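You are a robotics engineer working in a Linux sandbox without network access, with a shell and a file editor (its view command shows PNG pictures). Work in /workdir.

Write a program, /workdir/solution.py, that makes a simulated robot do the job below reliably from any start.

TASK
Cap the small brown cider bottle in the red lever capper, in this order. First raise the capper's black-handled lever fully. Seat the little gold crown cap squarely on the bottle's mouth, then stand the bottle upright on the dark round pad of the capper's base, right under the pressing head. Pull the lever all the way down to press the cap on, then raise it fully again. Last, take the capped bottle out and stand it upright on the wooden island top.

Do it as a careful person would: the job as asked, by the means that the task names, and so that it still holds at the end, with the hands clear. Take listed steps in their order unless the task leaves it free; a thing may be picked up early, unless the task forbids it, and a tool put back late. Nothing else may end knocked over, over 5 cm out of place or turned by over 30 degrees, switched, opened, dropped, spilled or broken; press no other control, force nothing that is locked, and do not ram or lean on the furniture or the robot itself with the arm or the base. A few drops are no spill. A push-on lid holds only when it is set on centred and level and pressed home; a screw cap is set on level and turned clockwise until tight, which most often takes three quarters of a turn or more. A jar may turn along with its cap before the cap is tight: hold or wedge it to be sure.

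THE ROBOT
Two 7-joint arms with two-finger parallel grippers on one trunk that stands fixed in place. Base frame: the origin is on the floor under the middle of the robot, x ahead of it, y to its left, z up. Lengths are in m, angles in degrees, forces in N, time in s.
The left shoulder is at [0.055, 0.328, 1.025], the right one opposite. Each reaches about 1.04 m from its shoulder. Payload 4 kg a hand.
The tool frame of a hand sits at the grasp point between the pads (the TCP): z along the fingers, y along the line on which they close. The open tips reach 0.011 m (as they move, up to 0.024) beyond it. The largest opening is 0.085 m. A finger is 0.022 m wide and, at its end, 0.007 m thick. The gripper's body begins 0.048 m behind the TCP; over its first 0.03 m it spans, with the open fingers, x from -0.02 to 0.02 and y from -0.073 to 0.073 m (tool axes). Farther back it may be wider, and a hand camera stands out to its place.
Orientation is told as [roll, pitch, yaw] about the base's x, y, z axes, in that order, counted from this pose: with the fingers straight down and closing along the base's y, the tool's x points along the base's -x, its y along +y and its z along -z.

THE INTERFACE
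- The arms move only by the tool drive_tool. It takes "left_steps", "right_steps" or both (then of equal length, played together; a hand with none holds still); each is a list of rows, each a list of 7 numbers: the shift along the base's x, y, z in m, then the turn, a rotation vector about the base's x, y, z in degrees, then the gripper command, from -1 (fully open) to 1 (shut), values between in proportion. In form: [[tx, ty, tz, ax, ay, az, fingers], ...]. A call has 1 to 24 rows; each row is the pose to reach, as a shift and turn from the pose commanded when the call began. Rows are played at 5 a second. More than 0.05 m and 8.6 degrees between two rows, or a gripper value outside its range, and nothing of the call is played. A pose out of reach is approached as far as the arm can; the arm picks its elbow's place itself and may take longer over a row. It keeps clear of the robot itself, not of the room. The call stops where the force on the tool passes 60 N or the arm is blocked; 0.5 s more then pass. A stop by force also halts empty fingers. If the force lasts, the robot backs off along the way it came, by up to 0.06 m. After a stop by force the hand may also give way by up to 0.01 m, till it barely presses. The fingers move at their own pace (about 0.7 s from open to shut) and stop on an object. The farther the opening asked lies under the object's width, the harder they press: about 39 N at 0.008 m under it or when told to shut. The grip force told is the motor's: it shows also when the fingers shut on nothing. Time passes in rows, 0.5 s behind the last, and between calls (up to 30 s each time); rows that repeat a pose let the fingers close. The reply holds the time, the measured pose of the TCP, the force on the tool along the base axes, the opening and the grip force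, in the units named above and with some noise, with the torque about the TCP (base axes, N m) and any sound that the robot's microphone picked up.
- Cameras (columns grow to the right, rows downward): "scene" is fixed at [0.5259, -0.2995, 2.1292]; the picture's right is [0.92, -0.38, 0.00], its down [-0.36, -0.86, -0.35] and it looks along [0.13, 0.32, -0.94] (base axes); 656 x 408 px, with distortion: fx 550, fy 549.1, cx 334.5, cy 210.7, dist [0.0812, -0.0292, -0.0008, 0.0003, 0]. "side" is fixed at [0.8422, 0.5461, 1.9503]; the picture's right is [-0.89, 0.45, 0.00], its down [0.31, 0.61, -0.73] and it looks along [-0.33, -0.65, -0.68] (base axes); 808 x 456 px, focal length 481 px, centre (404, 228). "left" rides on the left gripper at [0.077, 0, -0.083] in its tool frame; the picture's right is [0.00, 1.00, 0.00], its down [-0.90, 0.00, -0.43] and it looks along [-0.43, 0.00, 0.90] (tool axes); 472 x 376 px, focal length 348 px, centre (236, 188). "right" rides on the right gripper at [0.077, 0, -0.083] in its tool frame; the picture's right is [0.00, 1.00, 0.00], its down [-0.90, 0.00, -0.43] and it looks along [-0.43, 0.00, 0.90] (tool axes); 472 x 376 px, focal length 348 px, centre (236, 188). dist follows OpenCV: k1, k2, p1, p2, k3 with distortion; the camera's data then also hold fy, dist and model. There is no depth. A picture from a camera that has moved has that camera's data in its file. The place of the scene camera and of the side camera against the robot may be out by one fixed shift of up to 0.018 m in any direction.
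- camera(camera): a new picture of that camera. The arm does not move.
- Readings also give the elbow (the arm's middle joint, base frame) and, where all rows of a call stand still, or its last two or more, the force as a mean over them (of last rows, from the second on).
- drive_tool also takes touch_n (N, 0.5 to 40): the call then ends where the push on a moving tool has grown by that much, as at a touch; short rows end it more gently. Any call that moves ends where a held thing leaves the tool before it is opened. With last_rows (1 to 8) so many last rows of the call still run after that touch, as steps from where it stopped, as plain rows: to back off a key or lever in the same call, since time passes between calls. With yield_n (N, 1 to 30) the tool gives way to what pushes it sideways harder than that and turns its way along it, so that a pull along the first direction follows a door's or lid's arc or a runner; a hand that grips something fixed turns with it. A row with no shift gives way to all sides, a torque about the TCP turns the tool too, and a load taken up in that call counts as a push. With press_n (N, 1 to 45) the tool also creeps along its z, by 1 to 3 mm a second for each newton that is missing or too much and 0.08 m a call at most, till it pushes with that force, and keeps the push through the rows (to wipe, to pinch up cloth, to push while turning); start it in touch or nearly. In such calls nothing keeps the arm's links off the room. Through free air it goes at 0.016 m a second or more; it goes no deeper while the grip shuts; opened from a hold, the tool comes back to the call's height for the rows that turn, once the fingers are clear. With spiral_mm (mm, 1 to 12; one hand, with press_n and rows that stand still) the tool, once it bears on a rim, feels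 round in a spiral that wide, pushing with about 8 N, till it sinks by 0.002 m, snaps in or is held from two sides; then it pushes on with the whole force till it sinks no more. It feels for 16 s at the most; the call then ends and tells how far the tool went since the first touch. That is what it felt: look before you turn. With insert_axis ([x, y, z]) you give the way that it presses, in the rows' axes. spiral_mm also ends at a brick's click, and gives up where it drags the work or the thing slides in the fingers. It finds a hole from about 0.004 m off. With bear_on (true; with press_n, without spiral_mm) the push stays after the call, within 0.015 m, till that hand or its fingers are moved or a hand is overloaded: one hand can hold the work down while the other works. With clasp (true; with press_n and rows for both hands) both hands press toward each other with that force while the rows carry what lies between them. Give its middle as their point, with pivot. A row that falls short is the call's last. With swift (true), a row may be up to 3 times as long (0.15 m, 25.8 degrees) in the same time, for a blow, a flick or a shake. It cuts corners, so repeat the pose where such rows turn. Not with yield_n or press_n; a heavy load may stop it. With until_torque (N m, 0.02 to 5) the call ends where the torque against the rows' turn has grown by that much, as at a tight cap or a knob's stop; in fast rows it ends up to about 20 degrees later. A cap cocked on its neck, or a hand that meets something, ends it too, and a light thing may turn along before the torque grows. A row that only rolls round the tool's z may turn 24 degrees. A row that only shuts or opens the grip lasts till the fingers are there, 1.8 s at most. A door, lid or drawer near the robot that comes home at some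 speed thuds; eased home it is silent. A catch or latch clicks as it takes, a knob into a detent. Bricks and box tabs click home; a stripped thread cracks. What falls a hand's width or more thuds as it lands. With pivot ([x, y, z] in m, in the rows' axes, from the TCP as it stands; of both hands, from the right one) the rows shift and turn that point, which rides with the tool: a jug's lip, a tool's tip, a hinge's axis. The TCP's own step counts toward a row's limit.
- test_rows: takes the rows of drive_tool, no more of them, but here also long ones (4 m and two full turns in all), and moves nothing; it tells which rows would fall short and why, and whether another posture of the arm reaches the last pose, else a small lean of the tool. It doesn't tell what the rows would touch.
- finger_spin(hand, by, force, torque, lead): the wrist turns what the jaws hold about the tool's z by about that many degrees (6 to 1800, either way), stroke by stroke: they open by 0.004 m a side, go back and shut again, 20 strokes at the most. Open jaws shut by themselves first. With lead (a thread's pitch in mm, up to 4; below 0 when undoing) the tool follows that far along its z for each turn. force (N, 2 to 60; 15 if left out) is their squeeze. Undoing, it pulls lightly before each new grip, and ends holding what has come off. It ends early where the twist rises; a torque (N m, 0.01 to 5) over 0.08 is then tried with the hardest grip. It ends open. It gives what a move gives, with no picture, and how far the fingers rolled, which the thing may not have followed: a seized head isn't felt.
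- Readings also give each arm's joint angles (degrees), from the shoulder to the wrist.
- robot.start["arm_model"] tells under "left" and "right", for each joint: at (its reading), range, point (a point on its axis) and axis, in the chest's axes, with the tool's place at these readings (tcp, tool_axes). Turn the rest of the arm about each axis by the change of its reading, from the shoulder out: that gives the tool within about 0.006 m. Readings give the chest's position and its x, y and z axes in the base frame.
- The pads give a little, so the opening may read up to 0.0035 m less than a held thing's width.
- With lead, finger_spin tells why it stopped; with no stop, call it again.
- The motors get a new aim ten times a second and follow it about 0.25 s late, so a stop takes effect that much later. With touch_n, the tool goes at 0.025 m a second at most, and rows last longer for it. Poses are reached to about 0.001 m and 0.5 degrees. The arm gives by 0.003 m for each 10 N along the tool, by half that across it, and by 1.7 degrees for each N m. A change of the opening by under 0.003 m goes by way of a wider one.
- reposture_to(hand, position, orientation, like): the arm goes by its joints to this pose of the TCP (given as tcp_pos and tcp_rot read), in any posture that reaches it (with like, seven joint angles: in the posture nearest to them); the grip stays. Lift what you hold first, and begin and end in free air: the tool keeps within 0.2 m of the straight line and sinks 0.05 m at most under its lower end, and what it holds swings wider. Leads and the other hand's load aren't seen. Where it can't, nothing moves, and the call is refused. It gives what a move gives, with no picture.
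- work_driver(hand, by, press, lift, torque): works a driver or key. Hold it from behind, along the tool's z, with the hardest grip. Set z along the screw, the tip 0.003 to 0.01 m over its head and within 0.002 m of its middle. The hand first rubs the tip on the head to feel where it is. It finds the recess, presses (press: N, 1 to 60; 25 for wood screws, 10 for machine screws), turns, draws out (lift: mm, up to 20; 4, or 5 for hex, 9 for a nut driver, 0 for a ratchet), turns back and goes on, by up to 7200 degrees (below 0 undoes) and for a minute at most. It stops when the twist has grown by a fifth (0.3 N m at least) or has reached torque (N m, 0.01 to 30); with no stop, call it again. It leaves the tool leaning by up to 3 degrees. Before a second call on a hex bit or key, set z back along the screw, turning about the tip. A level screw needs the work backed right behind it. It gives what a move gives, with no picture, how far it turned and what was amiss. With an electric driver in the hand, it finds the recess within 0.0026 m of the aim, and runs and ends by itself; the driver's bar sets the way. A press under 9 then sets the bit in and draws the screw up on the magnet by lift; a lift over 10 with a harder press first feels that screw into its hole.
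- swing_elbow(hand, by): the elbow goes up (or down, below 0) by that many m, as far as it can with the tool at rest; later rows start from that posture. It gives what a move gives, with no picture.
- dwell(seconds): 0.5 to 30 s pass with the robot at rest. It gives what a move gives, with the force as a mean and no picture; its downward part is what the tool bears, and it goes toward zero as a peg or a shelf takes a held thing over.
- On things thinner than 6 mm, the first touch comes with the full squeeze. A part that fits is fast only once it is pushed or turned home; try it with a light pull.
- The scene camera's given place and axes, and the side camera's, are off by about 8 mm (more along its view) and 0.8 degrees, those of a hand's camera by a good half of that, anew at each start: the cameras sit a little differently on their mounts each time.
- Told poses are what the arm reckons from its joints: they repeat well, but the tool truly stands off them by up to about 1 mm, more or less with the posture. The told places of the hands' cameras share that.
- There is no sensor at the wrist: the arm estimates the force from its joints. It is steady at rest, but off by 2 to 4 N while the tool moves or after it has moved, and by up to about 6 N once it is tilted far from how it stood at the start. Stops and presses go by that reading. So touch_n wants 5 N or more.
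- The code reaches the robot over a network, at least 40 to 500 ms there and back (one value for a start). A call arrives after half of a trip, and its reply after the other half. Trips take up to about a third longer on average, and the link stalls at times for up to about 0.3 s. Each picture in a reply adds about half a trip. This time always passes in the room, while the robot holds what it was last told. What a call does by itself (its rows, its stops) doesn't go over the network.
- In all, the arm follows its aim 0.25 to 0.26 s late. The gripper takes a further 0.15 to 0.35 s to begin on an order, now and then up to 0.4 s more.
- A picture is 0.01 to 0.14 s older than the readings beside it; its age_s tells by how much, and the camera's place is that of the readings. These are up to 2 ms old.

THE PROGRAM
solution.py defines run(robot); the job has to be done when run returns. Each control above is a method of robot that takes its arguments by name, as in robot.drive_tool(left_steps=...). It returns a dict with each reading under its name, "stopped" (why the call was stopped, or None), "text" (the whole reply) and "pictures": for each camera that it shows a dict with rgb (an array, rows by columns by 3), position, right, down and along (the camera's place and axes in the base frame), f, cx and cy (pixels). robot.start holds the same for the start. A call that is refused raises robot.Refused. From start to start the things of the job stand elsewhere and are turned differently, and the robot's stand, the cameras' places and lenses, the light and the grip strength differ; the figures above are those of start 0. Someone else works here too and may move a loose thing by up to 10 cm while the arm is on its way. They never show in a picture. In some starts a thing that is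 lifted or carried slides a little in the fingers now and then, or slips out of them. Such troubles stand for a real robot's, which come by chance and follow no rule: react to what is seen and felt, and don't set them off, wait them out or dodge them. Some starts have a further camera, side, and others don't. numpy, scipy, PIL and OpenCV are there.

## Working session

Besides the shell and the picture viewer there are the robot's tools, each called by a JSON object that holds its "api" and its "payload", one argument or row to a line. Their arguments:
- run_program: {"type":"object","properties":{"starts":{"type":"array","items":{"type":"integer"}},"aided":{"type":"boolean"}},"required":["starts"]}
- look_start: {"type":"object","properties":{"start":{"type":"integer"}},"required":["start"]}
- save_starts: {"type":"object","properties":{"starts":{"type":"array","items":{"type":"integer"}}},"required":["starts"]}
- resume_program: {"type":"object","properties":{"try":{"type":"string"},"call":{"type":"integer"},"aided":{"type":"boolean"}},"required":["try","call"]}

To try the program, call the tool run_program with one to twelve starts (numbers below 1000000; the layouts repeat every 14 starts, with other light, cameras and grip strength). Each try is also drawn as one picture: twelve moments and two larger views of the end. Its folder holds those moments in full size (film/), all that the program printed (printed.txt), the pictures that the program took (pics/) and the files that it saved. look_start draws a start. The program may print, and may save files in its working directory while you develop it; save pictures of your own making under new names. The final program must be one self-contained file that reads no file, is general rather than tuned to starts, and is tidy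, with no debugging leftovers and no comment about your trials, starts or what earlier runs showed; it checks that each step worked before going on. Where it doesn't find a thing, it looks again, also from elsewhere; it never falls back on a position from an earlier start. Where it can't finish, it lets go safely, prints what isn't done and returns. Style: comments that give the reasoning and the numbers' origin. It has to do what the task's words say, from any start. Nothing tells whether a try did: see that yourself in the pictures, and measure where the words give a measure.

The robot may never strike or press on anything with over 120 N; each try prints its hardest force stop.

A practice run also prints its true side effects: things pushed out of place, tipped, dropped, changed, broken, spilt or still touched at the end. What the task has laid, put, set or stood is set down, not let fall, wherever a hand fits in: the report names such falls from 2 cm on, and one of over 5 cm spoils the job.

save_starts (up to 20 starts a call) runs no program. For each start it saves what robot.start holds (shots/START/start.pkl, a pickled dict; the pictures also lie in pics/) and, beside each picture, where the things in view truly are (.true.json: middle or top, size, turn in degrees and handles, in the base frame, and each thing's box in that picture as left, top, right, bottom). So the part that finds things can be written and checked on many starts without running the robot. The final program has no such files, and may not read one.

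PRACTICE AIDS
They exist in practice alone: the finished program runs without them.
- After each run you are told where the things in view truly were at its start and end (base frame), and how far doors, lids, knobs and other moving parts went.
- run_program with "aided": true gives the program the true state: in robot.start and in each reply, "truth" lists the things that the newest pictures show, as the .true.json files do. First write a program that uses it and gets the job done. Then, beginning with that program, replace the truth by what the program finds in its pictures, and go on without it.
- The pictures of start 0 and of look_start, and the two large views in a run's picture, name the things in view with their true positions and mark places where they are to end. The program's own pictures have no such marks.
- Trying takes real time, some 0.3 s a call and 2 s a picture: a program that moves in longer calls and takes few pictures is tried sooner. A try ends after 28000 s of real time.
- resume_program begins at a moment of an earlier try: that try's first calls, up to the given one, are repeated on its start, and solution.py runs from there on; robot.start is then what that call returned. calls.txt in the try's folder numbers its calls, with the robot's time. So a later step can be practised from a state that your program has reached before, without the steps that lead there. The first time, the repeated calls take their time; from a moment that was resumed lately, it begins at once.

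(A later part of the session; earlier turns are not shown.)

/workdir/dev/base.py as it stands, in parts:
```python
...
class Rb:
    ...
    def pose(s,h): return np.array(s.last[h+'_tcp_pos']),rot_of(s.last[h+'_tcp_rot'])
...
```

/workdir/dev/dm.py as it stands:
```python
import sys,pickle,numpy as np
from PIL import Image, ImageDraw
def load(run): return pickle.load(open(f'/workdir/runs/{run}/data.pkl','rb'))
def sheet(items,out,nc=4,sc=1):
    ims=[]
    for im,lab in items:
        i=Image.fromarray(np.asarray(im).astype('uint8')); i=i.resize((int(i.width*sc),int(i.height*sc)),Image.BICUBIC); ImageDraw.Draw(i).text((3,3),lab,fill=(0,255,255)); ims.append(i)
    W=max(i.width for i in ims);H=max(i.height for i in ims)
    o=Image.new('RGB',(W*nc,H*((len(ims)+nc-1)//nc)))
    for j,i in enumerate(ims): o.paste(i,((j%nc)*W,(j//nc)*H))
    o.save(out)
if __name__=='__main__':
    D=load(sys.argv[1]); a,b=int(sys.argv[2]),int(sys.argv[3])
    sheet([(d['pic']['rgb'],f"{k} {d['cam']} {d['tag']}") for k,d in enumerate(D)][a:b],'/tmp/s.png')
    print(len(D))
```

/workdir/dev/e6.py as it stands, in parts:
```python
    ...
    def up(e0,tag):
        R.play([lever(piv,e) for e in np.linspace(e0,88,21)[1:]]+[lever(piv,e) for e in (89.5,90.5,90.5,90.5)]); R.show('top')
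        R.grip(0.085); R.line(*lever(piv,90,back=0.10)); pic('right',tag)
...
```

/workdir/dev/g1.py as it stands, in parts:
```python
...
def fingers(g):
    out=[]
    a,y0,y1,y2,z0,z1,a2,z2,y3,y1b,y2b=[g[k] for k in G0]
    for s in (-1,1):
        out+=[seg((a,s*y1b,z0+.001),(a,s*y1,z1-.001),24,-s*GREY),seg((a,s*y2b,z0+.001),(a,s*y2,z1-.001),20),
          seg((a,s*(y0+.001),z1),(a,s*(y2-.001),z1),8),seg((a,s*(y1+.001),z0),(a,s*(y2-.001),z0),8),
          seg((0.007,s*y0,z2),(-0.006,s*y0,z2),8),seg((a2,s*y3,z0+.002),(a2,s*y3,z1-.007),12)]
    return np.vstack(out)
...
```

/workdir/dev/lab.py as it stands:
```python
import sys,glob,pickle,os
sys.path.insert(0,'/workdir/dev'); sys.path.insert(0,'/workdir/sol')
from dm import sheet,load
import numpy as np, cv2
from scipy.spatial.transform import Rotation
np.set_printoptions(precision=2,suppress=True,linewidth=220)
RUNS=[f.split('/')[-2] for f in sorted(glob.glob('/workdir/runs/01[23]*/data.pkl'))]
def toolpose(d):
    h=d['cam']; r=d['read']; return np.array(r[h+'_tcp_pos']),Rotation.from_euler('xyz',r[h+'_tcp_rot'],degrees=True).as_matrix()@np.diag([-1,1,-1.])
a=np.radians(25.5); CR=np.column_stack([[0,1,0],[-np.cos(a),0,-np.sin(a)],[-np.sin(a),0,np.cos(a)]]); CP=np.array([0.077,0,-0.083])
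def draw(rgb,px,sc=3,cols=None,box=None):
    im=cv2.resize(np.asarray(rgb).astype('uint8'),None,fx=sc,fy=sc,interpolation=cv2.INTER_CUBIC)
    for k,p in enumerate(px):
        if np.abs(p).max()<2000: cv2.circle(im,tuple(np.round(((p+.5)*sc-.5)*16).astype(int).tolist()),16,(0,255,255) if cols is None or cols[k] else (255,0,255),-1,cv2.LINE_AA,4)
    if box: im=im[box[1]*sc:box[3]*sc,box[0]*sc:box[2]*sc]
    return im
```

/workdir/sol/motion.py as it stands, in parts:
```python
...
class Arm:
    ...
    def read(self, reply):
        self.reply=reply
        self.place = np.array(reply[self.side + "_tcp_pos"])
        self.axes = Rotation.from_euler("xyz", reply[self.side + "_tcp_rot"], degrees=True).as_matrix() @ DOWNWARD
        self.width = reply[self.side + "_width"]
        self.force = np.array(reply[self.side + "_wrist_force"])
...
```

View /tmp/s1.png

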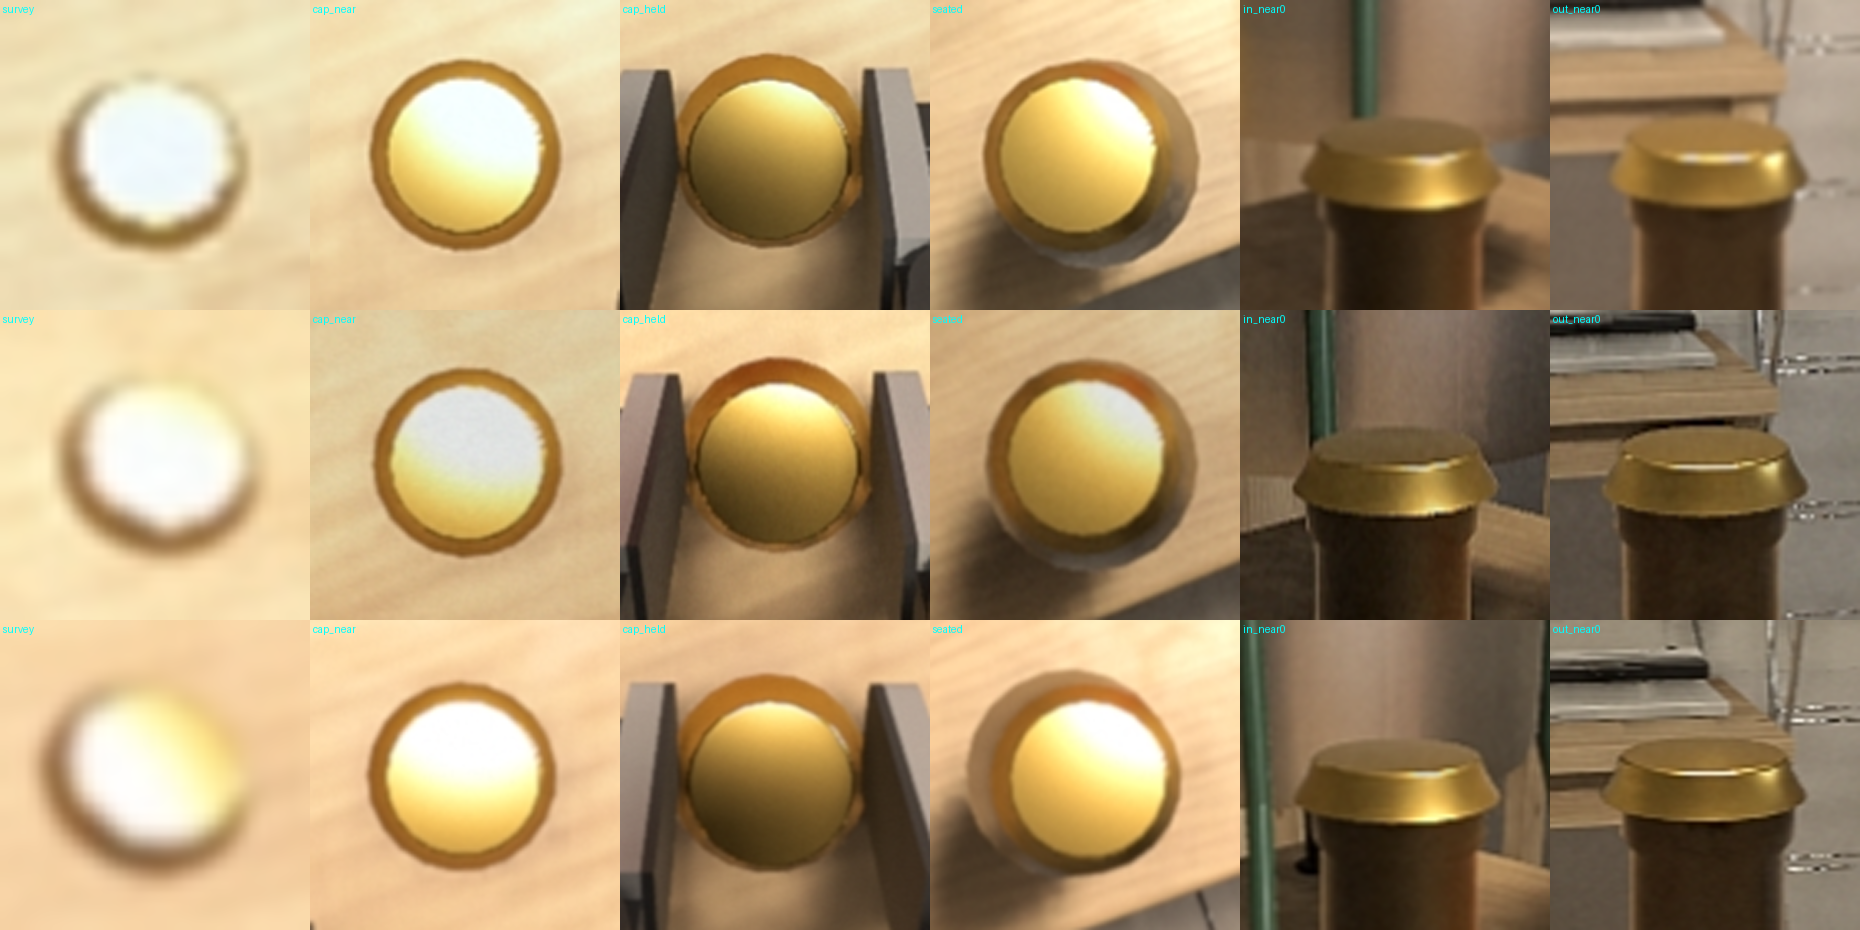

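```bash
cd /workdir && cat > sol/a_head.py <<'E'
"""Cap the cider bottle in the lever capper.

The right hand works the lever and carries the bottle; the left hand handles
the cap and watches.  Everything is measured with the two hand cameras, by
laying the known outline of a thing over the edges in a picture.  Every thing
is looked at again just before it is touched, and once more after each step.

Units are metres, and degrees unless a name or comment says radians.
"""
import itertools

import cv2
import numpy as np
from scipy.ndimage import gaussian_filter1d
from scipy.spatial.transform import Rotation

# Shapes, measured from pictures of the things.  Round things are given as
# (height over the foot, radius).
BOTTLE_HEIGHT = 0.240
BOTTLE_RADIUS = 0.0304
BOTTLE_PROFILE = [(0.006, BOTTLE_RADIUS), (0.1297, BOTTLE_RADIUS), (0.1935, 0.0126), (0.230, 0.0126)]
LIP_RADIUS, BORE_RADIUS = 0.0136, 0.00865
CAP_RIM, CAP_TOP = (0.0, 0.0158), (0.006, 0.0126)
# The capper is measured from the table under the middle of its pad: "across"
# is the way of the lever's axle, "along" the way that the lowered lever points.
PAD_HEIGHT, PAD_RADIUS = 0.020, 0.0333
PLATE_MIDDLE, PLATE_HALF_LENGTH, PLATE_HALF_WIDTH = 0.0697, 0.189, 0.069
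PIVOT_ALONG, PIVOT_HEIGHT = -0.085, 0.300
# The lever is slightly bent: (distance from the pivot, offset to its upper side).
ROD, ROD_RADIUS = [(0.110, -0.0027), (0.198, -0.0054)], 0.0074
HANDLE, HANDLE_RADIUS = [(0.2046, -0.0053), (0.3152, 0.0039)], 0.0115
LEVER_LOWEST, LEVER_HIGHEST = -8.0, 90.0  # its two stops, as angles over the level

# The robot, from its description.
FULL_OPENING = 0.085
DOWNWARD = np.diag([-1.0, 1.0, -1.0])  # tool axes at roll = pitch = yaw = 0
UP = np.array([0.0, 0.0, 1.0])

# How an edge looks: weights of red, green and blue, for a value that is higher
# inside the outline than outside.  ANY takes a step of any colour.
LIGHT = np.array([1.0, 1.0, 1.0]) / 3
RED = np.array([0.5, -0.5, 0.0])
GOLD = np.array([0.0, 0.5, -1.0])
ANY = np.zeros(3)


class Trouble(Exception):
    """A step can't be done; the text says why."""


# ---------------------------------------------------------------- geometry

def unit(vectors):
    return vectors / (np.linalg.norm(vectors, axis=-1, keepdims=True) + 1e-12)


def turn(radians):
    """The rotation matrix of a rotation vector."""
    return Rotation.from_rotvec(radians).as_matrix()


def heading(azimuth):
    """The level unit vector(s) that many degrees to the left of the base's x."""
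    angle = np.radians(azimuth)
    return np.stack([np.cos(angle), np.sin(angle), np.zeros_like(angle)], axis=-1)


def azimuth_of(vector):
    return np.degrees(np.arctan2(vector[1], vector[0]))


def level_distance(a, b):
    return np.linalg.norm(np.asarray(a)[..., :2] - np.asarray(b)[..., :2], axis=-1)


def at_height(place, height):
    return np.array([place[0], place[1], height])


def grid(centre, spans, steps):
    """All parameter vectors within centre +- spans; a span of 0 keeps that one fixed."""
    counts = np.round(np.divide(spans, steps)).astype(int)
    ticks = [np.arange(-count, count + 1) * step for count, step in zip(counts, np.broadcast_to(steps, len(counts)))]
    return centre + np.stack(np.meshgrid(*ticks, indexing="ij"), axis=-1).reshape(-1, len(counts))


E
cat > sol/b_see.py <<'E'
# ---------------------------------------------------------------- outlines
# An outline function takes a stack of parameter vectors and the place of the
# eye.  It returns a list of edges (points, shade), which run anticlockwise
# round the thing as the eye sees it.  The bottle and the cap have the
# parameters x, y, z of the foot and the lean toward x and y in radians; the
# capper has x, y, z of the table under its pad, its yaw and the lever's angle.

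def straight(start, end, count, shade):
    shares = (np.arange(count)[:, None] + 0.5) / count
    return start[..., None, :] + shares * (end - start)[..., None, :], shade


class RoundThing:
    """The edges that a body of revolution shows to an eye."""

    def __init__(self, foot, axis, eye):
        self.foot, self.axis = foot[..., None, :], unit(axis)[..., None, :]
        self.eye_height = np.sum((eye - self.foot) * self.axis, axis=-1, keepdims=True)
        outward = eye - self.foot - self.eye_height * self.axis
        self.eye_distance = np.linalg.norm(outward, axis=-1, keepdims=True) + 1e-9
        self.front = outward / self.eye_distance
        self.side = np.cross(self.axis, self.front)

    @classmethod
    def standing(cls, pose, eye):
        lean = np.concatenate([pose[..., 3:5], np.ones_like(pose[..., :1])], axis=-1)
        return cls(pose[..., :3], lean, eye)

    def points(self, height, radius, angle):
        return self.foot + height * self.axis + radius * (np.cos(angle) * self.front + np.sin(angle) * self.side)

    def limb(self, low, high):
        """The angle from the front, in radians, at which the cone between two circles turns out of sight."""
        taper = (high[1] - low[1]) / (high[0] - low[0])
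        return np.arccos(np.clip((low[1] + taper * (self.eye_height - low[0])) / self.eye_distance, -1, 1))

    def circle(self, height, radius, count, shade, half_angle=np.pi):
        return self.points(height, radius, half_angle * (2 * np.arange(count)[:, None] + 1 - count) / count), shade

    def flanks(self, low, high, count, shade):
        angle = self.limb(low, high)
        rising = np.linspace(low, high, count + 2)[1:-1]
        return [(self.points(rising[:, :1], rising[:, 1:], angle), shade),
                (self.points(rising[::-1, :1], rising[::-1, 1:], -angle), shade)]


def finger_outline(mount, eye):
    """The fully open fingers in tool axes, as seen by a camera that sits off by a shift and a rotation vector.

    Each finger has a light strip on the side toward the camera, and a dark pad.
    """
    edges = []
    for side in (-1, 1):
        for start, end, count, shade in (
                ((11.0, 44.0, -25.4), (11.0, 44.0, 6.8), 16, -side * LIGHT),  # the strip's inner edge (mm)
                ((11.0, 49.1, -25.4), (11.0, 49.1, 6.8), 14, ANY),            # its outer edge
                ((11.0, 43.5, 7.83), (11.0, 48.1, 7.83), 8, ANY),             # its tip
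                ((11.0, 45.0, -26.4), (11.0, 48.1, -26.4), 8, ANY),           # its rear end
                ((7.0, 42.5, 10.9), (-6.0, 42.5, 10.9), 8, ANY),              # the pad's front
                ((-10.94, 42.6, -24.4), (-10.94, 42.6, 0.8), 10, ANY)):       # the pad's far edge
            scale = np.array([1, side, 1]) / 1000
            edges.append(straight(start * scale, end * scale, count, shade))
    # Moving the camera looks the same as moving the fingers the other way.
    rotation = turn(mount[..., 3:])
    return [((points - eye - mount[..., None, :3]) @ rotation + eye, shade) for points, shade in edges]


def front_edge_outline(edge, eye):
    """The island's front edge, from a point on it and its yaw: light wood behind, dark drawers before it."""
    along = 0.35 * heading(edge[..., 3] + 90)
    return [straight(edge[..., :3] + along, edge[..., :3] - along, 40, LIGHT)]


def pad_outline(capper, eye):
    return [RoundThing(capper[..., :3], UP, eye).circle(PAD_HEIGHT, PAD_RADIUS, 24, -RED)]


def plate_outline(capper, eye):
    middle = capper[..., :3] + PLATE_MIDDLE * heading(capper[..., 3] + 90)
    edges = pad_outline(capper, eye)
    sizes = (PLATE_HALF_WIDTH, PLATE_HALF_LENGTH)
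    for quarter in range(4):
        outward = heading(capper[..., 3] + 90 * quarter)
        out, half = sizes[quarter % 2], sizes[1 - quarter % 2] - 0.008  # less the rounded corners
        # A far side ends at its bevelled top edge, 16 mm up.  A near side turns
        # from red to brown at 12 mm, where it begins to mirror the table.
        near = np.sum((eye - middle) * outward, axis=-1, keepdims=True) > out
        side = middle + out * outward + np.where(near, 0.012, 0.016) * UP
        along = half * np.cross(UP, outward)
        edges.append(straight(side - along, side + along, 8 if quarter % 2 else 18, RED))
    return edges


def lever_frame(capper, angle):
    """The pivot, the way of the lever at that angle, and the way of its upper side."""
    along = heading(capper[..., 3] + 90)
    angle = np.radians(angle)[..., None]
    pivot = capper[..., :3] + PIVOT_ALONG * along + PIVOT_HEIGHT * UP
    return pivot, np.cos(angle) * along + np.sin(angle) * UP, np.cos(angle) * UP - np.sin(angle) * along


def lever_outline(capper, eye):
    pivot, outward, upper = lever_frame(capper, capper[..., 4])
    edges = []
    for ends, radius, shade in ((ROD, ROD_RADIUS, RED), (HANDLE, HANDLE_RADIUS, -LIGHT)):
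        root, tip = (pivot + distance * outward + offset * upper for distance, offset in ends)
        length = ends[1][0] - ends[0][0]
        part = RoundThing(root, tip - root, eye)
        edges += part.flanks((0, radius), (length, radius), 14, shade)
    # The handle's two ends tell how far along it the eye is.
    return edges + [part.circle(height, radius, 6, ANY, 0.7) for height in (0, length)]


def bottle_outline(pose, eye):
    bottle = RoundThing.standing(pose, eye)
    sections = zip(BOTTLE_PROFILE, BOTTLE_PROFILE[1:], (12, 10, 5))
    return [edge for low, high, count in sections for edge in bottle.flanks(low, high, count, -LIGHT)]


def mouth_outline(pose, eye):
    bottle = RoundThing.standing(pose, eye)
    return [bottle.circle(BOTTLE_HEIGHT, BORE_RADIUS, 32, -LIGHT), bottle.circle(BOTTLE_HEIGHT, LIP_RADIUS, 24, ANY)]


def cap_outline(pose, eye):
    cap = RoundThing.standing(pose, eye)
    return [cap.circle(*CAP_RIM, 24, GOLD, cap.limb(CAP_RIM, CAP_TOP)), cap.circle(*CAP_TOP, 24, ANY)]


# ---------------------------------------------------------------- pictures

def sample(image, pixels):
    """The image's values at any array of pixel places (cv2.remap wants them as a block)."""
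    flat = pixels.astype(np.float32).reshape(-1, 2)
    block = np.resize(flat, (-(-len(flat) // 1024), 1024, 2))
    values = cv2.remap(image, block, None, cv2.INTER_LINEAR, borderMode=cv2.BORDER_REPLICATE)
    return values.reshape(block.size // 2, -1)[:len(flat)].reshape(pixels.shape[:-1] + image.shape[2:])


class View:
    """A picture with the place and axes (right, down, along) of its camera."""

    def __init__(self, picture, place, axes):
        self.rgb = picture["rgb"].astype(np.float32)
        self.focal = picture["f"]
        self.centre = np.array([picture["cx"], picture["cy"]]) - 0.5  # a pixel's middle has a whole number here
        self.place, self.axes = place, axes
        self.free = np.pad(np.ones(np.subtract(self.rgb.shape[:2], 4), np.float32), 2)

    def pixels(self, points):
        local = (points - self.place) @ self.axes
        return self.centre + self.focal * local[..., :2] / np.maximum(local[..., 2:], 1e-3)

    def hide(self, corners):
        """Leave out the part of the picture that a convex body covers."""
        cv2.fillConvexPoly(self.free, cv2.convexHull(self.pixels(corners).astype(np.int32)), 0)

    def shows(self, points):
        return sample(self.free, self.pixels(points)) > 0.99

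    def trace(self, outline, candidates):
        """The outline's points as pixels, their inward normals, their shades, and which of them are in sight."""
        edges = outline(candidates, self.place)
        lines = [self.pixels(points) for points, _ in edges]
        pixels = np.concatenate(lines, axis=-2)
        tangents = unit(np.concatenate([np.gradient(line, axis=-2) for line in lines], axis=-2))
        shades = np.concatenate([np.tile(shade, (points.shape[-2], 1)) for points, shade in edges])
        return pixels, tangents[..., ::-1] * [1, -1], shades, sample(self.free, pixels) > 0.99

    def merits(self, outline, candidates, blur):
        """For each candidate, the share of its outline that runs along edges of the right shade.

        The logarithm of the brightness makes this independent of the light.
        Slopes along the outline count against it, so that clutter earns nothing.
        """
        smooth = cv2.GaussianBlur(np.log(self.rgb + 15), (0, 0), blur)
        slopes = [cv2.Sobel(smooth, -1, *order) * (blur / 8) for order in ((1, 0), (0, 1))]
        merits = []
        for part in np.array_split(candidates, 1 + len(candidates) // 2000):
            pixels, normals, shades, shown = self.trace(outline, part)
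            du, dv = (sample(slope, pixels) for slope in slopes)
            across = shaded(du * normals[..., :1] + dv * normals[..., 1:], shades)
            along = shaded(du * normals[..., 1:] - dv * normals[..., :1], shades)
            # A step of a tenth in brightness gives a slope of about 0.04.
            merits.append(np.mean(np.tanh((across - np.abs(along)) / 0.04) * shown, axis=1))
        return np.concatenate(merits)

    def nearest_edges(self, pixels, normals, shades, reach):
        """How many pixels along each normal the best edge within reach lies, and whether there is one."""
        steps = np.arange(-reach - 3, reach + 3.01, 0.5)
        lines = pixels + steps[:, None, None] * normals
        profiles = sum(sample(self.rgb, lines + side * normals[:, ::-1] * [-1, 1]) for side in (-1, 0, 1)) / 3
        strength = shaded(2 * gaussian_filter1d(profiles, 1.6, axis=0, order=1), shades)
        before, here, after, steps = strength[:-2], strength[1:-1], strength[2:], steps[1:-1, None]
        # 2.5 grey levels a pixel is well over the cameras' grain.
        peaks = (here >= before) & (here > after) & (here > 2.5) & (np.abs(steps) <= reach)
        best = np.argmax(peaks * here * np.exp(-0.5 * (steps / reach) ** 2), axis=0), np.arange(len(pixels))
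        curve = np.minimum(before[best] - 2 * here[best] + after[best], -1e-6)
        return steps[best[0], 0] + 0.25 * np.clip((before[best] - after[best]) / curve, -1, 1), peaks[best]


def shaded(slopes, shades):
    """Colour slopes as one number each: weighted by the shade, or their size for ANY."""
    return np.where(shades.any(axis=1), np.sum(slopes * shades, axis=-1), np.sqrt(np.mean(slopes ** 2, axis=-1)))


def best_places(view, outline, candidates, blur, count=1, apart=0.03):
    """The best candidates, at most `count` and with their places that far apart."""
    merits = view.merits(outline, candidates, blur)
    chosen = []
    while len(chosen) < count and len(candidates):
        chosen.append(candidates[merits.argmax()])
        others = level_distance(candidates, chosen[-1]) > apart
        candidates, merits = candidates[others], merits[others]
    return chosen


def fit(views, outline, guess, spreads, reaches=(5, 3, 2, 1.5, 1.5)):
    """Pull an outline onto the nearest edges (robust least squares).

    `spreads` say how far each parameter may be from the guess; 0 fixes it.
    Returns the parameters and their support: the share of the outline in sight
    that lies within a pixel of an edge.  Less than 40 % in sight lowers it.
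    """
    guess, spreads = np.array(guess, float), np.array(spreads, float)
    nudges = 1e-3 * np.vstack([np.zeros(len(guess)), np.diag(spreads)])
    change = np.zeros(len(guess))  # counted in spreads
    for reach in reaches:
        normal_matrix, pull = np.eye(len(guess)), -change
        for view in views:
            pixels, normals, shades, shown = view.trace(outline, guess + change * spreads + nudges)
            offsets, found = view.nearest_edges(pixels[0], normals[0], shades, reach)
            rates = np.sum((pixels[1:] - pixels[0]) * normals[0], axis=-1) / 1e-3
            weights = (found & shown[0]) / (0.3 ** 2 * (1 + (offsets / (0.15 * reach ** 2)) ** 2))  # 0.3 px noise
            normal_matrix, pull = normal_matrix + (rates * weights) @ rates.T, pull + (rates * weights) @ offsets
        change = change + np.linalg.solve(normal_matrix, pull)
    result = guess + change * spreads
    return result, np.mean([support(view, outline, result) for view in views])


def support(view, outline, parameters):
    pixels, normals, shades, shown = view.trace(outline, parameters)
    offsets, found = view.nearest_edges(pixels, normals, shades, 1.5)
    return np.sum(found & shown & (np.abs(offsets) < 1)) / max(shown.sum(), 0.4 * len(shown))


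E
cat > dev/p0.py <<'E'
from lab import *
import time
exec(open('/workdir/sol/a_head.py').read()+open('/workdir/sol/b_see.py').read())
if os.path.exists('/workdir/sol/c_find.py'): exec(open('/workdir/sol/c_find.py').read())
g,M=pickle.load(open('/workdir/dev/g2.pkl','rb'))
def mk(d,m):
    p,Q=toolpose(d); v=View(d['pic'],p+Q@(CP+m[:3]),Q@CR@turn(m[3:])); w=d['read'][d['cam']+'_width']/2; tip=0.011+0.013*(1-(w/.0425)**2)
    for s in (-1,1):
        v.hide(p+np.array([(x,s*y,z) for x in(-.012,.012) for y,z in((w-.001,tip+.001),(w+.009,tip+.001),(w+.03,tip-.04),(w-.001,tip-.06),(w+.06,tip-.06))])@Q.T)
    return v
def truth(d):
    T=d['truth']; piv=np.array(T['bottle capper lever']['pivot'])
    return dict(capper=np.r_[piv+[0,0.085,-0.3],0,2-T['bottle capper lever']['now']],bottle=np.r_[np.array(T['small cider bottle']['centre'])-UP*.12,0,0],cap=np.r_[np.array(T['crown cap']['centre'])-UP*.003,0,0])
def over(v,outline,x,sc=1,box=None): return draw(v.rgb,v.trace(outline,x)[0],sc,box=box)
E
cat > dev/p1.py <<'E'
from p0 import *
def calibrate(views):
    best=np.zeros(6)
    for span,step,blur in ((0.018,0.0015,3),(0.002,0.0005,1.5)):
        best,=best_places(views[0],finger_outline,grid(best,[span]*3+[0,0,0],step),blur)
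    sp=[.006]*3+[.006]*3
    return max((fit(views,finger_outline,best+np.r_[0,0,0,0,0,0]*k,sp,(5,4,3,3,2,2,1.5,1.5)) for k in (0,)),key=lambda r:r[1])
E=[]
for run in RUNS:
    D=load(run)
    for h in ('left','right'):
        d=[d for d in D if d['cam']==h and d['tag']=='survey'][0]; t=time.time()
        m,s=calibrate([View(d['pic'],CP,CR)]); e=np.r_[m[:3]-M[run,h][:3],CR.T@m[3:]-M[run,h][3:]]*[1e3,1e3,1e3,57.3,57.3,57.3]; E.append(e)
        print(run,h,e,round(s,2),round(time.time()-t,1))
print(np.mean(E,0),np.std(E,0))
E
cd dev && python p1.py
```

```text
012_start109 left [-0.22 -0.11 -0.14  0.16  0.04 -0.03] 0.94 0.8
012_start109 right [ 0.03  0.02  0.05 -0.04 -0.    0.01] 0.98 0.7
012_start119 left [ 0.32  0.22  0.51 -0.31 -0.12  0.01] 0.91 0.7
012_start119 right [-0.09 -0.06 -0.07  0.06  0.03 -0.01] 0.97 0.7
012_start122 left [ 0.    0.06  0.01 -0.01 -0.02  0.01] 0.97 0.7
012_start122 right [ 0.04  0.17  0.05 -0.05 -0.07  0.04] 0.97 0.7
013_start140 left [-0.02  0.08  0.    0.   -0.03  0.02] 0.94 0.7
013_start140 right [-0.2   0.26 -0.09  0.12 -0.11  0.04] 0.97 0.7
013_start141 left [ 0.05  0.21  0.08 -0.06 -0.09  0.04] 0.94 0.7
013_start141 right [-0.01  0.1  -0.    0.   -0.05  0.02] 0.97 0.7
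013_start142 left [-0.15  0.13 -0.12  0.13 -0.06  0.03] 0.93 0.7
013_start142 right [ 0.17  0.7   0.2  -0.18 -0.3   0.13] 0.97 0.7
013_start143 left [ 0.02  0.09  0.05 -0.04 -0.04  0.02] 0.98 0.7
013_start143 right [-0.02 -0.08  0.09 -0.01  0.07  0.03] 0.98 0.7
013_start144 left [-0.    0.08  0.03 -0.01 -0.03  0.01] 0.94 0.7
013_start144 right [ 0.08  0.81  0.16 -0.1  -0.34  0.14] 0.95 0.7
013_start145 left [-0.13  0.42 -0.12  0.11 -0.18  0.07] 0.95 0.7
013_start145 right [ 0.03  0.14  0.04 -0.03 -0.06  0.02] 0.97 0.7
013_start146 left [-0.04 -0.23 -0.02  0.03  0.12 -0.03] 0.96 0.8
013_start146 right [-0.05  0.15 -0.03  0.03 -0.06  0.03] 0.96 0.8
013_start149 left [ 0.    0.19  0.01 -0.01 -0.08  0.03] 0.98 0.7
013_start149 right [ 0.03  0.09  0.03 -0.03 -0.04  0.01] 0.98 0.7
013_start152 left [-0.26 -0.09 -0.17  0.19  0.04 -0.02] 0.96 0.7
013_start152 right [-0.01 -0.09 -0.    0.    0.04 -0.01] 0.96 0.7
013_start153 left [-0.03  0.24 -0.02  0.01 -0.1   0.05] 0.95 0.7
013_start153 right [-0.13  0.04 -0.09  0.1  -0.02  0.01] 0.98 0.7
[-0.02  0.14  0.02  0.   -0.06  0.03] [0.12 0.22 0.13 0.1  0.1  0.04]
```

```bash
cd /workdir && python - <<'E'
s=open('sol/b_see.py').read()
s=s.replace('''    def hide(self, corners):''','''    def spots(self, height, step):
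        """The points of a level plane that lie under a grid of pixels, as far as an arm could reach."""
        rows, columns = np.nonzero(self.free[::step, ::step])
        rays = np.column_stack([(step * np.column_stack([columns, rows]) - self.centre) / self.focal, np.ones(len(rows))])
        rays = rays @ self.axes.T
        rays = rays[rays[:, 2] < -0.05]
        points = self.place + rays * (height - self.place[2]) / rays[:, 2:]
        return points[(points[:, 0] > 0.35) & (points[:, 0] < 1.05) & (np.abs(points[:, 1]) < 0.8)]

    def hide(self, corners):''')
open('sol/b_see.py','w').write(s)
E
cat > sol/c_find.py <<'E'
# ---------------------------------------------------------------- finding things
# Each finder returns what it measured, or None.

def upright(feet):
    """Poses without lean at these places."""
    return np.concatenate([feet, np.zeros(feet.shape[:-1] + (2,))], axis=-1)


def best_fit(view, outline, guesses, spreads, least):
    result, share = max((fit([view], outline, guess, spreads) for guess in guesses), key=lambda pair: pair[1], default=(None, 0))
    NOTE(outline.__name__, share, result)
    return result if share >= least else None


def find_mount(view):
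    """How the camera truly sits on the hand, from a view (in tool axes) of the open fingers."""
    mount = np.zeros(6)
    # The told place is off by about 5 mm each way; three times that is searched.
    for span, step, blur in ((0.018, 0.0015, 3), (0.002, 0.0005, 1.5)):
        mount, = best_places(view, finger_outline, grid(mount, [span] * 3 + [0] * 3, step), blur)
    mount, share = fit([view], finger_outline, mount, [0.006] * 6, (5, 4, 3, 3, 2, 2, 1.5, 1.5))
    NOTE('mount', share, mount)
    return mount if share > 0.7 else None


def find_capper(view, table=None):
    """The dark pad on red first, then the plate round it.  The plate's known size gives the table's height."""
    heights = np.arange(0.74, 0.99, 0.04) if table is None else [table]
    pads = np.vstack([view.spots(height + PAD_HEIGHT, 3) for height in heights]) - PAD_HEIGHT * UP
    guesses = []
    for pad in best_places(view, pad_outline, upright(pads), 2.5, count=3, apart=0.1):
        ray = pad[:3] + PAD_HEIGHT * UP - view.place
        rises = np.arange(-0.06, 0.061, 0.01) if table is None else [0.0]
        plates = [[*(pad[:3] + rise * ray / ray[2]), yaw, 0] for rise in rises for yaw in range(-180, 180, 2)]
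        guesses += best_places(view, plate_outline, np.array(plates), 3)
    return best_fit(view, plate_outline, guesses, [0.01, 0.01, 0.02 if table is None else 0, 3, 0], 0.6)


def find_lever(view, capper, play):
    """The capper with its lever's angle; `play` is how far off the capper may stand."""
    angles = grid(np.r_[capper[:4], (LEVER_LOWEST + LEVER_HIGHEST) / 2], [play, play, 0, 0, 52], [0.003, 0.003, 1, 1, 0.5])
    return best_fit(view, lever_outline, best_places(view, lever_outline, angles, 3), [0.003, 0.001, 0.001, 0.3, 2], 0.6)


def find_front_edge(view, table):
    edges = grid(np.array([0.55, view.place[1] / 2, table, 0]), [0.25, 0, 0, 20], [0.004, 1, 1, 1])
    return best_fit(view, front_edge_outline, best_places(view, front_edge_outline, edges, 3), [0.01, 0, 0, 2], 0.5)


def find_bottle(view, table):
    feet = view.spots(table + BOTTLE_HEIGHT / 2, 3) - BOTTLE_HEIGHT / 2 * UP
    guesses = best_places(view, bottle_outline, upright(feet), 2.5, count=4)
    return best_fit(view, bottle_outline, guesses, [0.01, 0.01, 0, 0, 0], 0.6)


def find_caps(view, height):
    return best_places(view, cap_outline, upright(view.spots(height, 2)), 1.2, count=4)


E
cat >> dev/p0.py <<'E'
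LAST={}
def NOTE(n,s,r): LAST[n]=(s,r); LAST['s']=s; LAST['r']=r
E
cat > dev/p2.py <<'E'
from p0 import *
S=np.array([1e3,1e3,1e3,1,1])
for run in RUNS:
    D=load(run); print(run)
    for h,tag in (('right','survey'),('left','survey'),('left','park')):
        ds=[d for d in D if d['cam']==h and d['tag']==tag]
        if not ds: continue
        d=ds[0]; v=mk(d,M[run,h]); T=truth(d); t=time.time(); out=f' {h[0]} {tag[:4]}'
        c=find_capper(v); out+=f" plate {LAST['s']:.2f} {((LAST['r']-T['capper'])*S)[:4].round(1)} {time.time()-t:.1f}s"
        if h=='right': find_lever(v,c,0); out+=f" lever {LAST['s']:.2f} {LAST['r'][4]-T['capper'][4]:.1f}"
        find_front_edge(v,.86); out+=f" edge {LAST['s']:.2f} {LAST['r'][0]*1e3:.0f} {LAST['r'][3]:.1f}"
        find_bottle(v,.86); out+=f" bot {LAST['s']:.2f} {((LAST['r']-T['bottle'])*S)[:2].round(1)}"
        cs=np.array(find_caps(v,.86)); out+=f" cap {v.merits(cap_outline,cs,1.2)} {np.round(level_distance(cs,T['cap'])*1e3).astype(int)}"
        print(out)
E
cd dev && python p2.py
```

```text
012_start109
 r surv plate 0.96 [ 0.1 -0.1  0.7 -0.1] 0.8s lever 0.66 0.5 edge 0.53 636 0.0 bot 0.35 [ 160.6 -422.7] cap [0.71 0.61 0.51 0.45] [214   3 601 417]
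 l surv plate 0.97 [0.8 0.2 0.4 0. ] 1.0s edge 1.00 527 0.0 bot 0.76 [ 0.6 -0.1] cap [1.   0.72 0.54 0.52] [310 618 289 241]
012_start119
 r surv plate 0.99 [ 0.3  0.2  0.1 -0.2] 0.8s lever 0.79 0.1 edge 1.00 575 -0.0 bot 0.88 [365.2 216.9] cap [0.79 0.72 0.63 0.61] [424 464 479 264]
 l surv plate 0.95 [ 1.3 -0.2 -0.2  0.1] 1.1s edge 1.00 576 -0.1 bot 0.81 [-1.   0.6] cap [0.99 0.79 0.66 0.62] [281 609   1 274]
012_start122
 r surv plate 0.97 [ 0.7  0.6 -0.3 -0.1] 0.9s lever 0.76 0.2 edge 0.43 673 -0.4 bot 0.86 [-0.2  0.9] cap [0.91 0.52 0.52 0.49] [  1 223 326 523]
 l surv plate 0.92 [ 2.2 -2.  -2.6  0. ] 1.1s edge 1.00 527 0.1 bot 0.70 [-1.9  3.2] cap [1.   0.88 0.67 0.53] [186   1 615 351]
013_start140
 r surv plate 0.97 [ 1.3  0.  -0.3 -0.1] 0.8s lever 0.66 0.3 edge 0.69 713 0.5 bot 0.35 [ 243.7 -330. ] cap [0.81 0.56 0.48 0.43] [  2 228 571 449]
 l surv plate 0.92 [ 0.5 -0.7 -0.8 -0.1] 1.1s edge 1.00 526 -0.1 bot 0.63 [-1.9  0.5] cap [1.   0.64 0.61 0.48] [241 246 442 573]
 l park plate 0.93 [ 2.1 -1.  -1.   0. ] 1.0s edge 1.00 527 0.0 bot 0.94 [0.  1.2] cap [0.82 0.6  0.58 0.53] [418  18 679  65]
013_start141
 r surv plate 0.97 [ 0.5 -0.1  0.4 -0.1] 0.8s lever 0.69 0.3 edge 0.74 707 0.6 bot 0.39 [ 305.5 -398.2] cap [0.53 0.51 0.48 0.4 ] [266 603 629 470]
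 l surv plate 0.95 [-0.6  0.6  0.7 -0.1] 1.1s edge 1.00 526 -0.2 bot 0.81 [0.3 0.8] cap [0.99 0.67 0.45 0.43] [350 273 470 519]
 l park plate 0.96 [ 2.3  0.1 -0.7  0.2] 1.0s edge 0.97 527 0.1 bot 0.98 [0.2 2.4] cap [0.59 0.49 0.48 0.48] [364 720  22 478]
013_start142
 r surv plate 0.97 [-0.2  0.9 -0.2 -0.2] 0.8s lever 0.76 0.5 edge 0.32 672 -0.4 bot 0.46 [ 289.9 -391. ] cap [0.58 0.48 0.48 0.42] [635 297 624 373]
 l surv plate 0.96 [1.4 0.3 0.8 0.1] 1.1s edge 0.59 525 0.6 bot 0.81 [1.1 0.1] cap [1.   0.64 0.55 0.46] [237 312   1 459]
 l park plate 0.96 [ 1.1 -1.1 -1.   0. ] 1.0s edge 0.86 526 0.0 bot 0.96 [-0.2  0.9] cap [0.6  0.59 0.58 0.54] [383 717  19 356]
013_start143
 r surv plate 0.97 [-0.4  1.8  0.1 -0.2] 0.9s lever 0.78 0.4 edge 0.61 743 0.2 bot 0.46 [420.5 244.4] cap [0.61 0.55 0.54 0.51] [274 584 501 467]
 l surv plate 0.96 [ 0.6  0.6 -0.5  0.1] 1.1s edge 0.92 526 0.0 bot 0.80 [-1.2  0.1] cap [0.97 0.59 0.54 0.5 ] [307 283 473 447]
 l park plate 0.97 [ 1.6 -1.3 -0.6  0.1] 1.0s edge 0.92 527 0.0 bot 1.00 [0.1 1. ] cap [0.63 0.6  0.59 0.58] [749  29 728 765]
013_start144
 r surv plate 0.97 [ 2.  -2.  -1.4  0. ] 0.9s lever 0.65 0.1 edge 0.68 672 0.6 bot 0.37 [ 106.1 -439.8] cap [0.89 0.57 0.51 0.45] [  4 201 519 346]
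 l surv plate 0.96 [ 0.3 -0.5 -0.9  0.1] 1.1s edge 0.97 526 -0.1 bot 0.65 [-0.9 -0.7] cap [1.   0.65 0.57 0.47] [283   2 211 374]
 l park plate 0.92 [ 2.1 -0.4 -0.5  0. ] 1.0s edge 0.92 527 0.0 bot 0.65 [-0.7  3. ] cap [0.65 0.6  0.55 0.52] [ 20 479  69 335]
013_start145
 r surv plate 0.99 [ 1.3  1.  -1.  -0.2] 0.8s lever 0.79 0.1 edge 0.65 761 0.4 bot 0.54 [ 178.2 -379.8] cap [0.95 0.5  0.48 0.44] [  1 288 508 569]
 l surv plate 0.95 [ 1.4  0.1 -0.   0.2] 1.1s edge 1.00 526 0.1 bot 0.81 [-0.6  1. ] cap [1.   0.67 0.53 0.52] [249   2 284 626]
 l park plate 0.97 [ 4.8 -0.7 -3.4  0.3] 1.0s edge 1.00 527 0.3 bot 1.00 [0.5 3. ] cap [0.81 0.66 0.56 0.55] [412  23 699 410]
013_start146
 r surv plate 0.97 [0.3 0.4 0.8 0.1] 0.9s lever 0.62 0.1 edge 0.48 670 -0.1 bot 0.35 [ 203.9 -406.7] cap [0.78 0.75 0.55 0.49] [471 274 594 196]
 l surv plate 0.95 [ 0.5 -1.  -0.3 -0.2] 1.1s edge 1.00 526 -0.2 bot 0.74 [ 0.4 -1.4] cap [0.99 0.68 0.58 0.57] [362 287 478 249]
 l park plate 0.92 [ 0.4 -0.8  0.2 -0.2] 1.0s edge 1.00 527 -0.2 bot 0.83 [0.2 0.4] cap [0.61 0.56 0.55 0.54] [304 481 280 722]
013_start149
 r surv plate 0.96 [ 0.4 -1.1  0.6  0.1] 0.8s lever 0.59 0.4 edge 0.62 766 2.4 bot 0.37 [ 133.8 -425.2] cap [0.6  0.5  0.49 0.48] [222 618 403 389]
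 l surv plate 0.96 [0.5 0.5 0.5 0. ] 1.1s edge 1.00 526 0.0 bot 0.87 [-0.3  0.3] cap [0.99 0.56 0.52 0.49] [372 487   0 233]
 l park plate 0.92 [ 0.4 -0.1  0.5  0.1] 1.0s edge 1.00 526 0.1 bot 0.85 [-0.4  0.9] cap [0.57 0.55 0.49 0.48] [480 702  22  52]
013_start152
 r surv plate 0.97 [ 1.3 -0.4 -0.5 -0.1] 0.8s lever 0.75 0.3 edge 0.71 737 0.3 bot 0.28 [ 175.2 -427.7] cap [0.79 0.59 0.46 0.44] [465 280 594 343]
 l surv plate 0.95 [ 0.5 -1.2  1.4 -0.2] 1.1s edge 0.91 526 -0.1 bot 0.75 [ 0.2 -0.4] cap [0.97 0.65 0.63 0.57] [290 290 490 476]
 l park plate 0.97 [ 3.6 -2.  -4.3 -0.1] 1.0s edge 0.86 527 0.0 bot 1.00 [0.6 1.2] cap [0.63 0.56 0.56 0.54] [713 726  26 690]
013_start153
 r surv plate 0.97 [ 0.8 -0.5  0.  -0.2] 0.8s lever 0.75 0.3 edge 0.69 672 0.7 bot 0.26 [ 107.4 -433.8] cap [0.94 0.51 0.49 0.46] [  1 228 538 381]
 l surv plate 0.96 [1.3 0.  0.  0.1] 1.2s edge 0.91 526 -0.0 bot 0.85 [-0.1  0.8] cap [1.   0.61 0.55 0.51] [222   3 238 613]
 l park plate 0.97 [ 1.2 -0.2 -1.   0.1] 1.0s edge 0.92 527 0.1 bot 0.98 [-0.4  2.1] cap [0.77 0.74 0.57 0.57] [418  22 488 619]
```

```bash
cd /workdir/dev && cat > p3.py <<'E'
from p0 import *
def blob(v,cs):
    im=v.rgb; bg=cv2.medianBlur(im.astype('uint8'),41).astype('float32')
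    d=np.log((im+15)/(bg+15)); m=d.mean(2,keepdims=True); dev=np.tanh(np.sqrt(m[...,0]**2+9*((d-m)**2).mean(2))/0.25)
    t=RoundThing.standing(cs,v.place)
    ins=np.concatenate([t.circle(.004,r,n,ANY)[0] for r,n in((.0135,16),(.008,8))],-2); out=t.circle(.003,.022,16,ANY)[0]
    a=(sample(dev,v.pixels(ins))*v.shows(ins)).mean(1); b=sample(dev,v.pixels(out)).mean(1)
    return a-b
def anyo(pose,eye):
    c=RoundThing.standing(pose,eye); return [c.circle(*CAP_RIM,24,-LIGHT,c.limb(CAP_RIM,CAP_TOP)),c.circle(*CAP_TOP,24,ANY)]
it=[]
for run in RUNS:
    D=load(run); out=run
    for h,tag in (('left','survey'),('right','survey'),('left','cap_far')):
        d=[d for d in D if d['cam']==h and d['tag']==tag][0]; v=mk(d,M[run,h]); T=truth(d)
        b=RoundThing.standing(T['bottle'],v.place); v.hide(np.vstack([b.circle(z,r+.004,12,ANY)[0] for z,r in((0,.03),(.13,.03),(.245,.016))]))
        cs=upright(v.spots(.86,2)); cs=cs[cs[:,0]>0.53]; near=level_distance(cs,T['cap'])<0.005; far=level_distance(cs,T['cap'])>0.03
        out+=' |'
        for k,m in enumerate((v.merits(cap_outline,cs,1.2),v.merits(anyo,cs,0.9),blob(v,cs))):
            out+=f"  {m[near].max() if near.any() else 0:.2f}/{m[far].max():.2f}"
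            if k==2 and tag=='survey': it.append((cv2.resize(cv2.getRectSubPix(v.rgb.astype('uint8'),(60,60),tuple(v.pixels(cs[far][m[far].argmax(),:3]).astype(float))),(180,180)),f'{m[far].max():.2f}'))
    print(out)
sheet(it,'/tmp/s1.png',9)
E
python p3.py
```

```text
012_start109 |  0.00/0.72  0.00/0.76  0.00/0.57 |  0.61/0.71  0.57/0.72  0.23/0.47 |  1.00/0.14  1.00/0.13  0.64/0.39
012_start119 |  0.66/0.79  0.65/0.81  0.64/0.57 |  0.31/0.79  0.33/0.71  0.04/0.42 |  1.00/0.19  1.00/0.20  0.83/0.38
012_start122 |  0.88/0.67  0.79/0.72  0.56/0.56 |  0.91/0.52  0.91/0.50  0.57/0.46 |  1.00/0.29  1.00/0.26  0.82/0.54
013_start140 |  0.48/0.64  0.64/0.69  0.65/0.47 |  0.81/0.56  0.82/0.58  0.81/0.44 |  1.00/0.12  1.00/0.16  0.80/0.38
013_start141 |  0.38/0.67  0.63/0.74  0.65/0.47 |  0.00/0.53  0.00/0.55  0.00/0.40 |  1.00/0.09  1.00/0.10  0.85/0.44
013_start142 |  0.55/0.64  0.66/0.66  0.67/0.45 |  0.00/0.58  0.00/0.50  0.00/0.44 |  1.00/0.26  1.00/0.24  0.77/0.49
013_start143 |  0.50/0.59  0.58/0.61  0.75/0.53 |  0.45/0.61  0.43/0.65  0.47/0.48 |  1.00/0.15  1.00/0.17  0.82/0.41
013_start144 |  0.65/0.57  0.62/0.61  0.63/0.47 |  0.89/0.57  0.88/0.60  0.70/0.45 |  1.00/0.24  0.99/0.24  0.84/0.43
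013_start145 |  0.67/0.53  0.62/0.62  0.71/0.50 |  0.95/0.50  0.94/0.54  0.78/0.45 |  1.00/0.17  1.00/0.16  0.83/0.36
013_start146 |  0.41/0.68  0.64/0.75  0.68/0.53 |  0.00/0.78  0.00/0.78  0.00/0.46 |  1.00/0.28  1.00/0.24  0.85/0.50
013_start149 |  0.52/0.56  0.67/0.64  0.60/0.47 |  0.00/0.60  0.00/0.63  0.00/0.46 |  1.00/0.24  0.98/0.19  0.67/0.48
013_start152 |  0.50/0.65  0.55/0.69  0.73/0.49 |  0.00/0.79  0.00/0.72  0.00/0.41 |  1.00/0.15  1.00/0.15  0.86/0.41
013_start153 |  0.61/0.55  0.71/0.58  0.59/0.50 |  0.94/0.51  0.94/0.51  0.76/0.49 |  1.00/0.30  0.99/0.25  0.77/0.47
```

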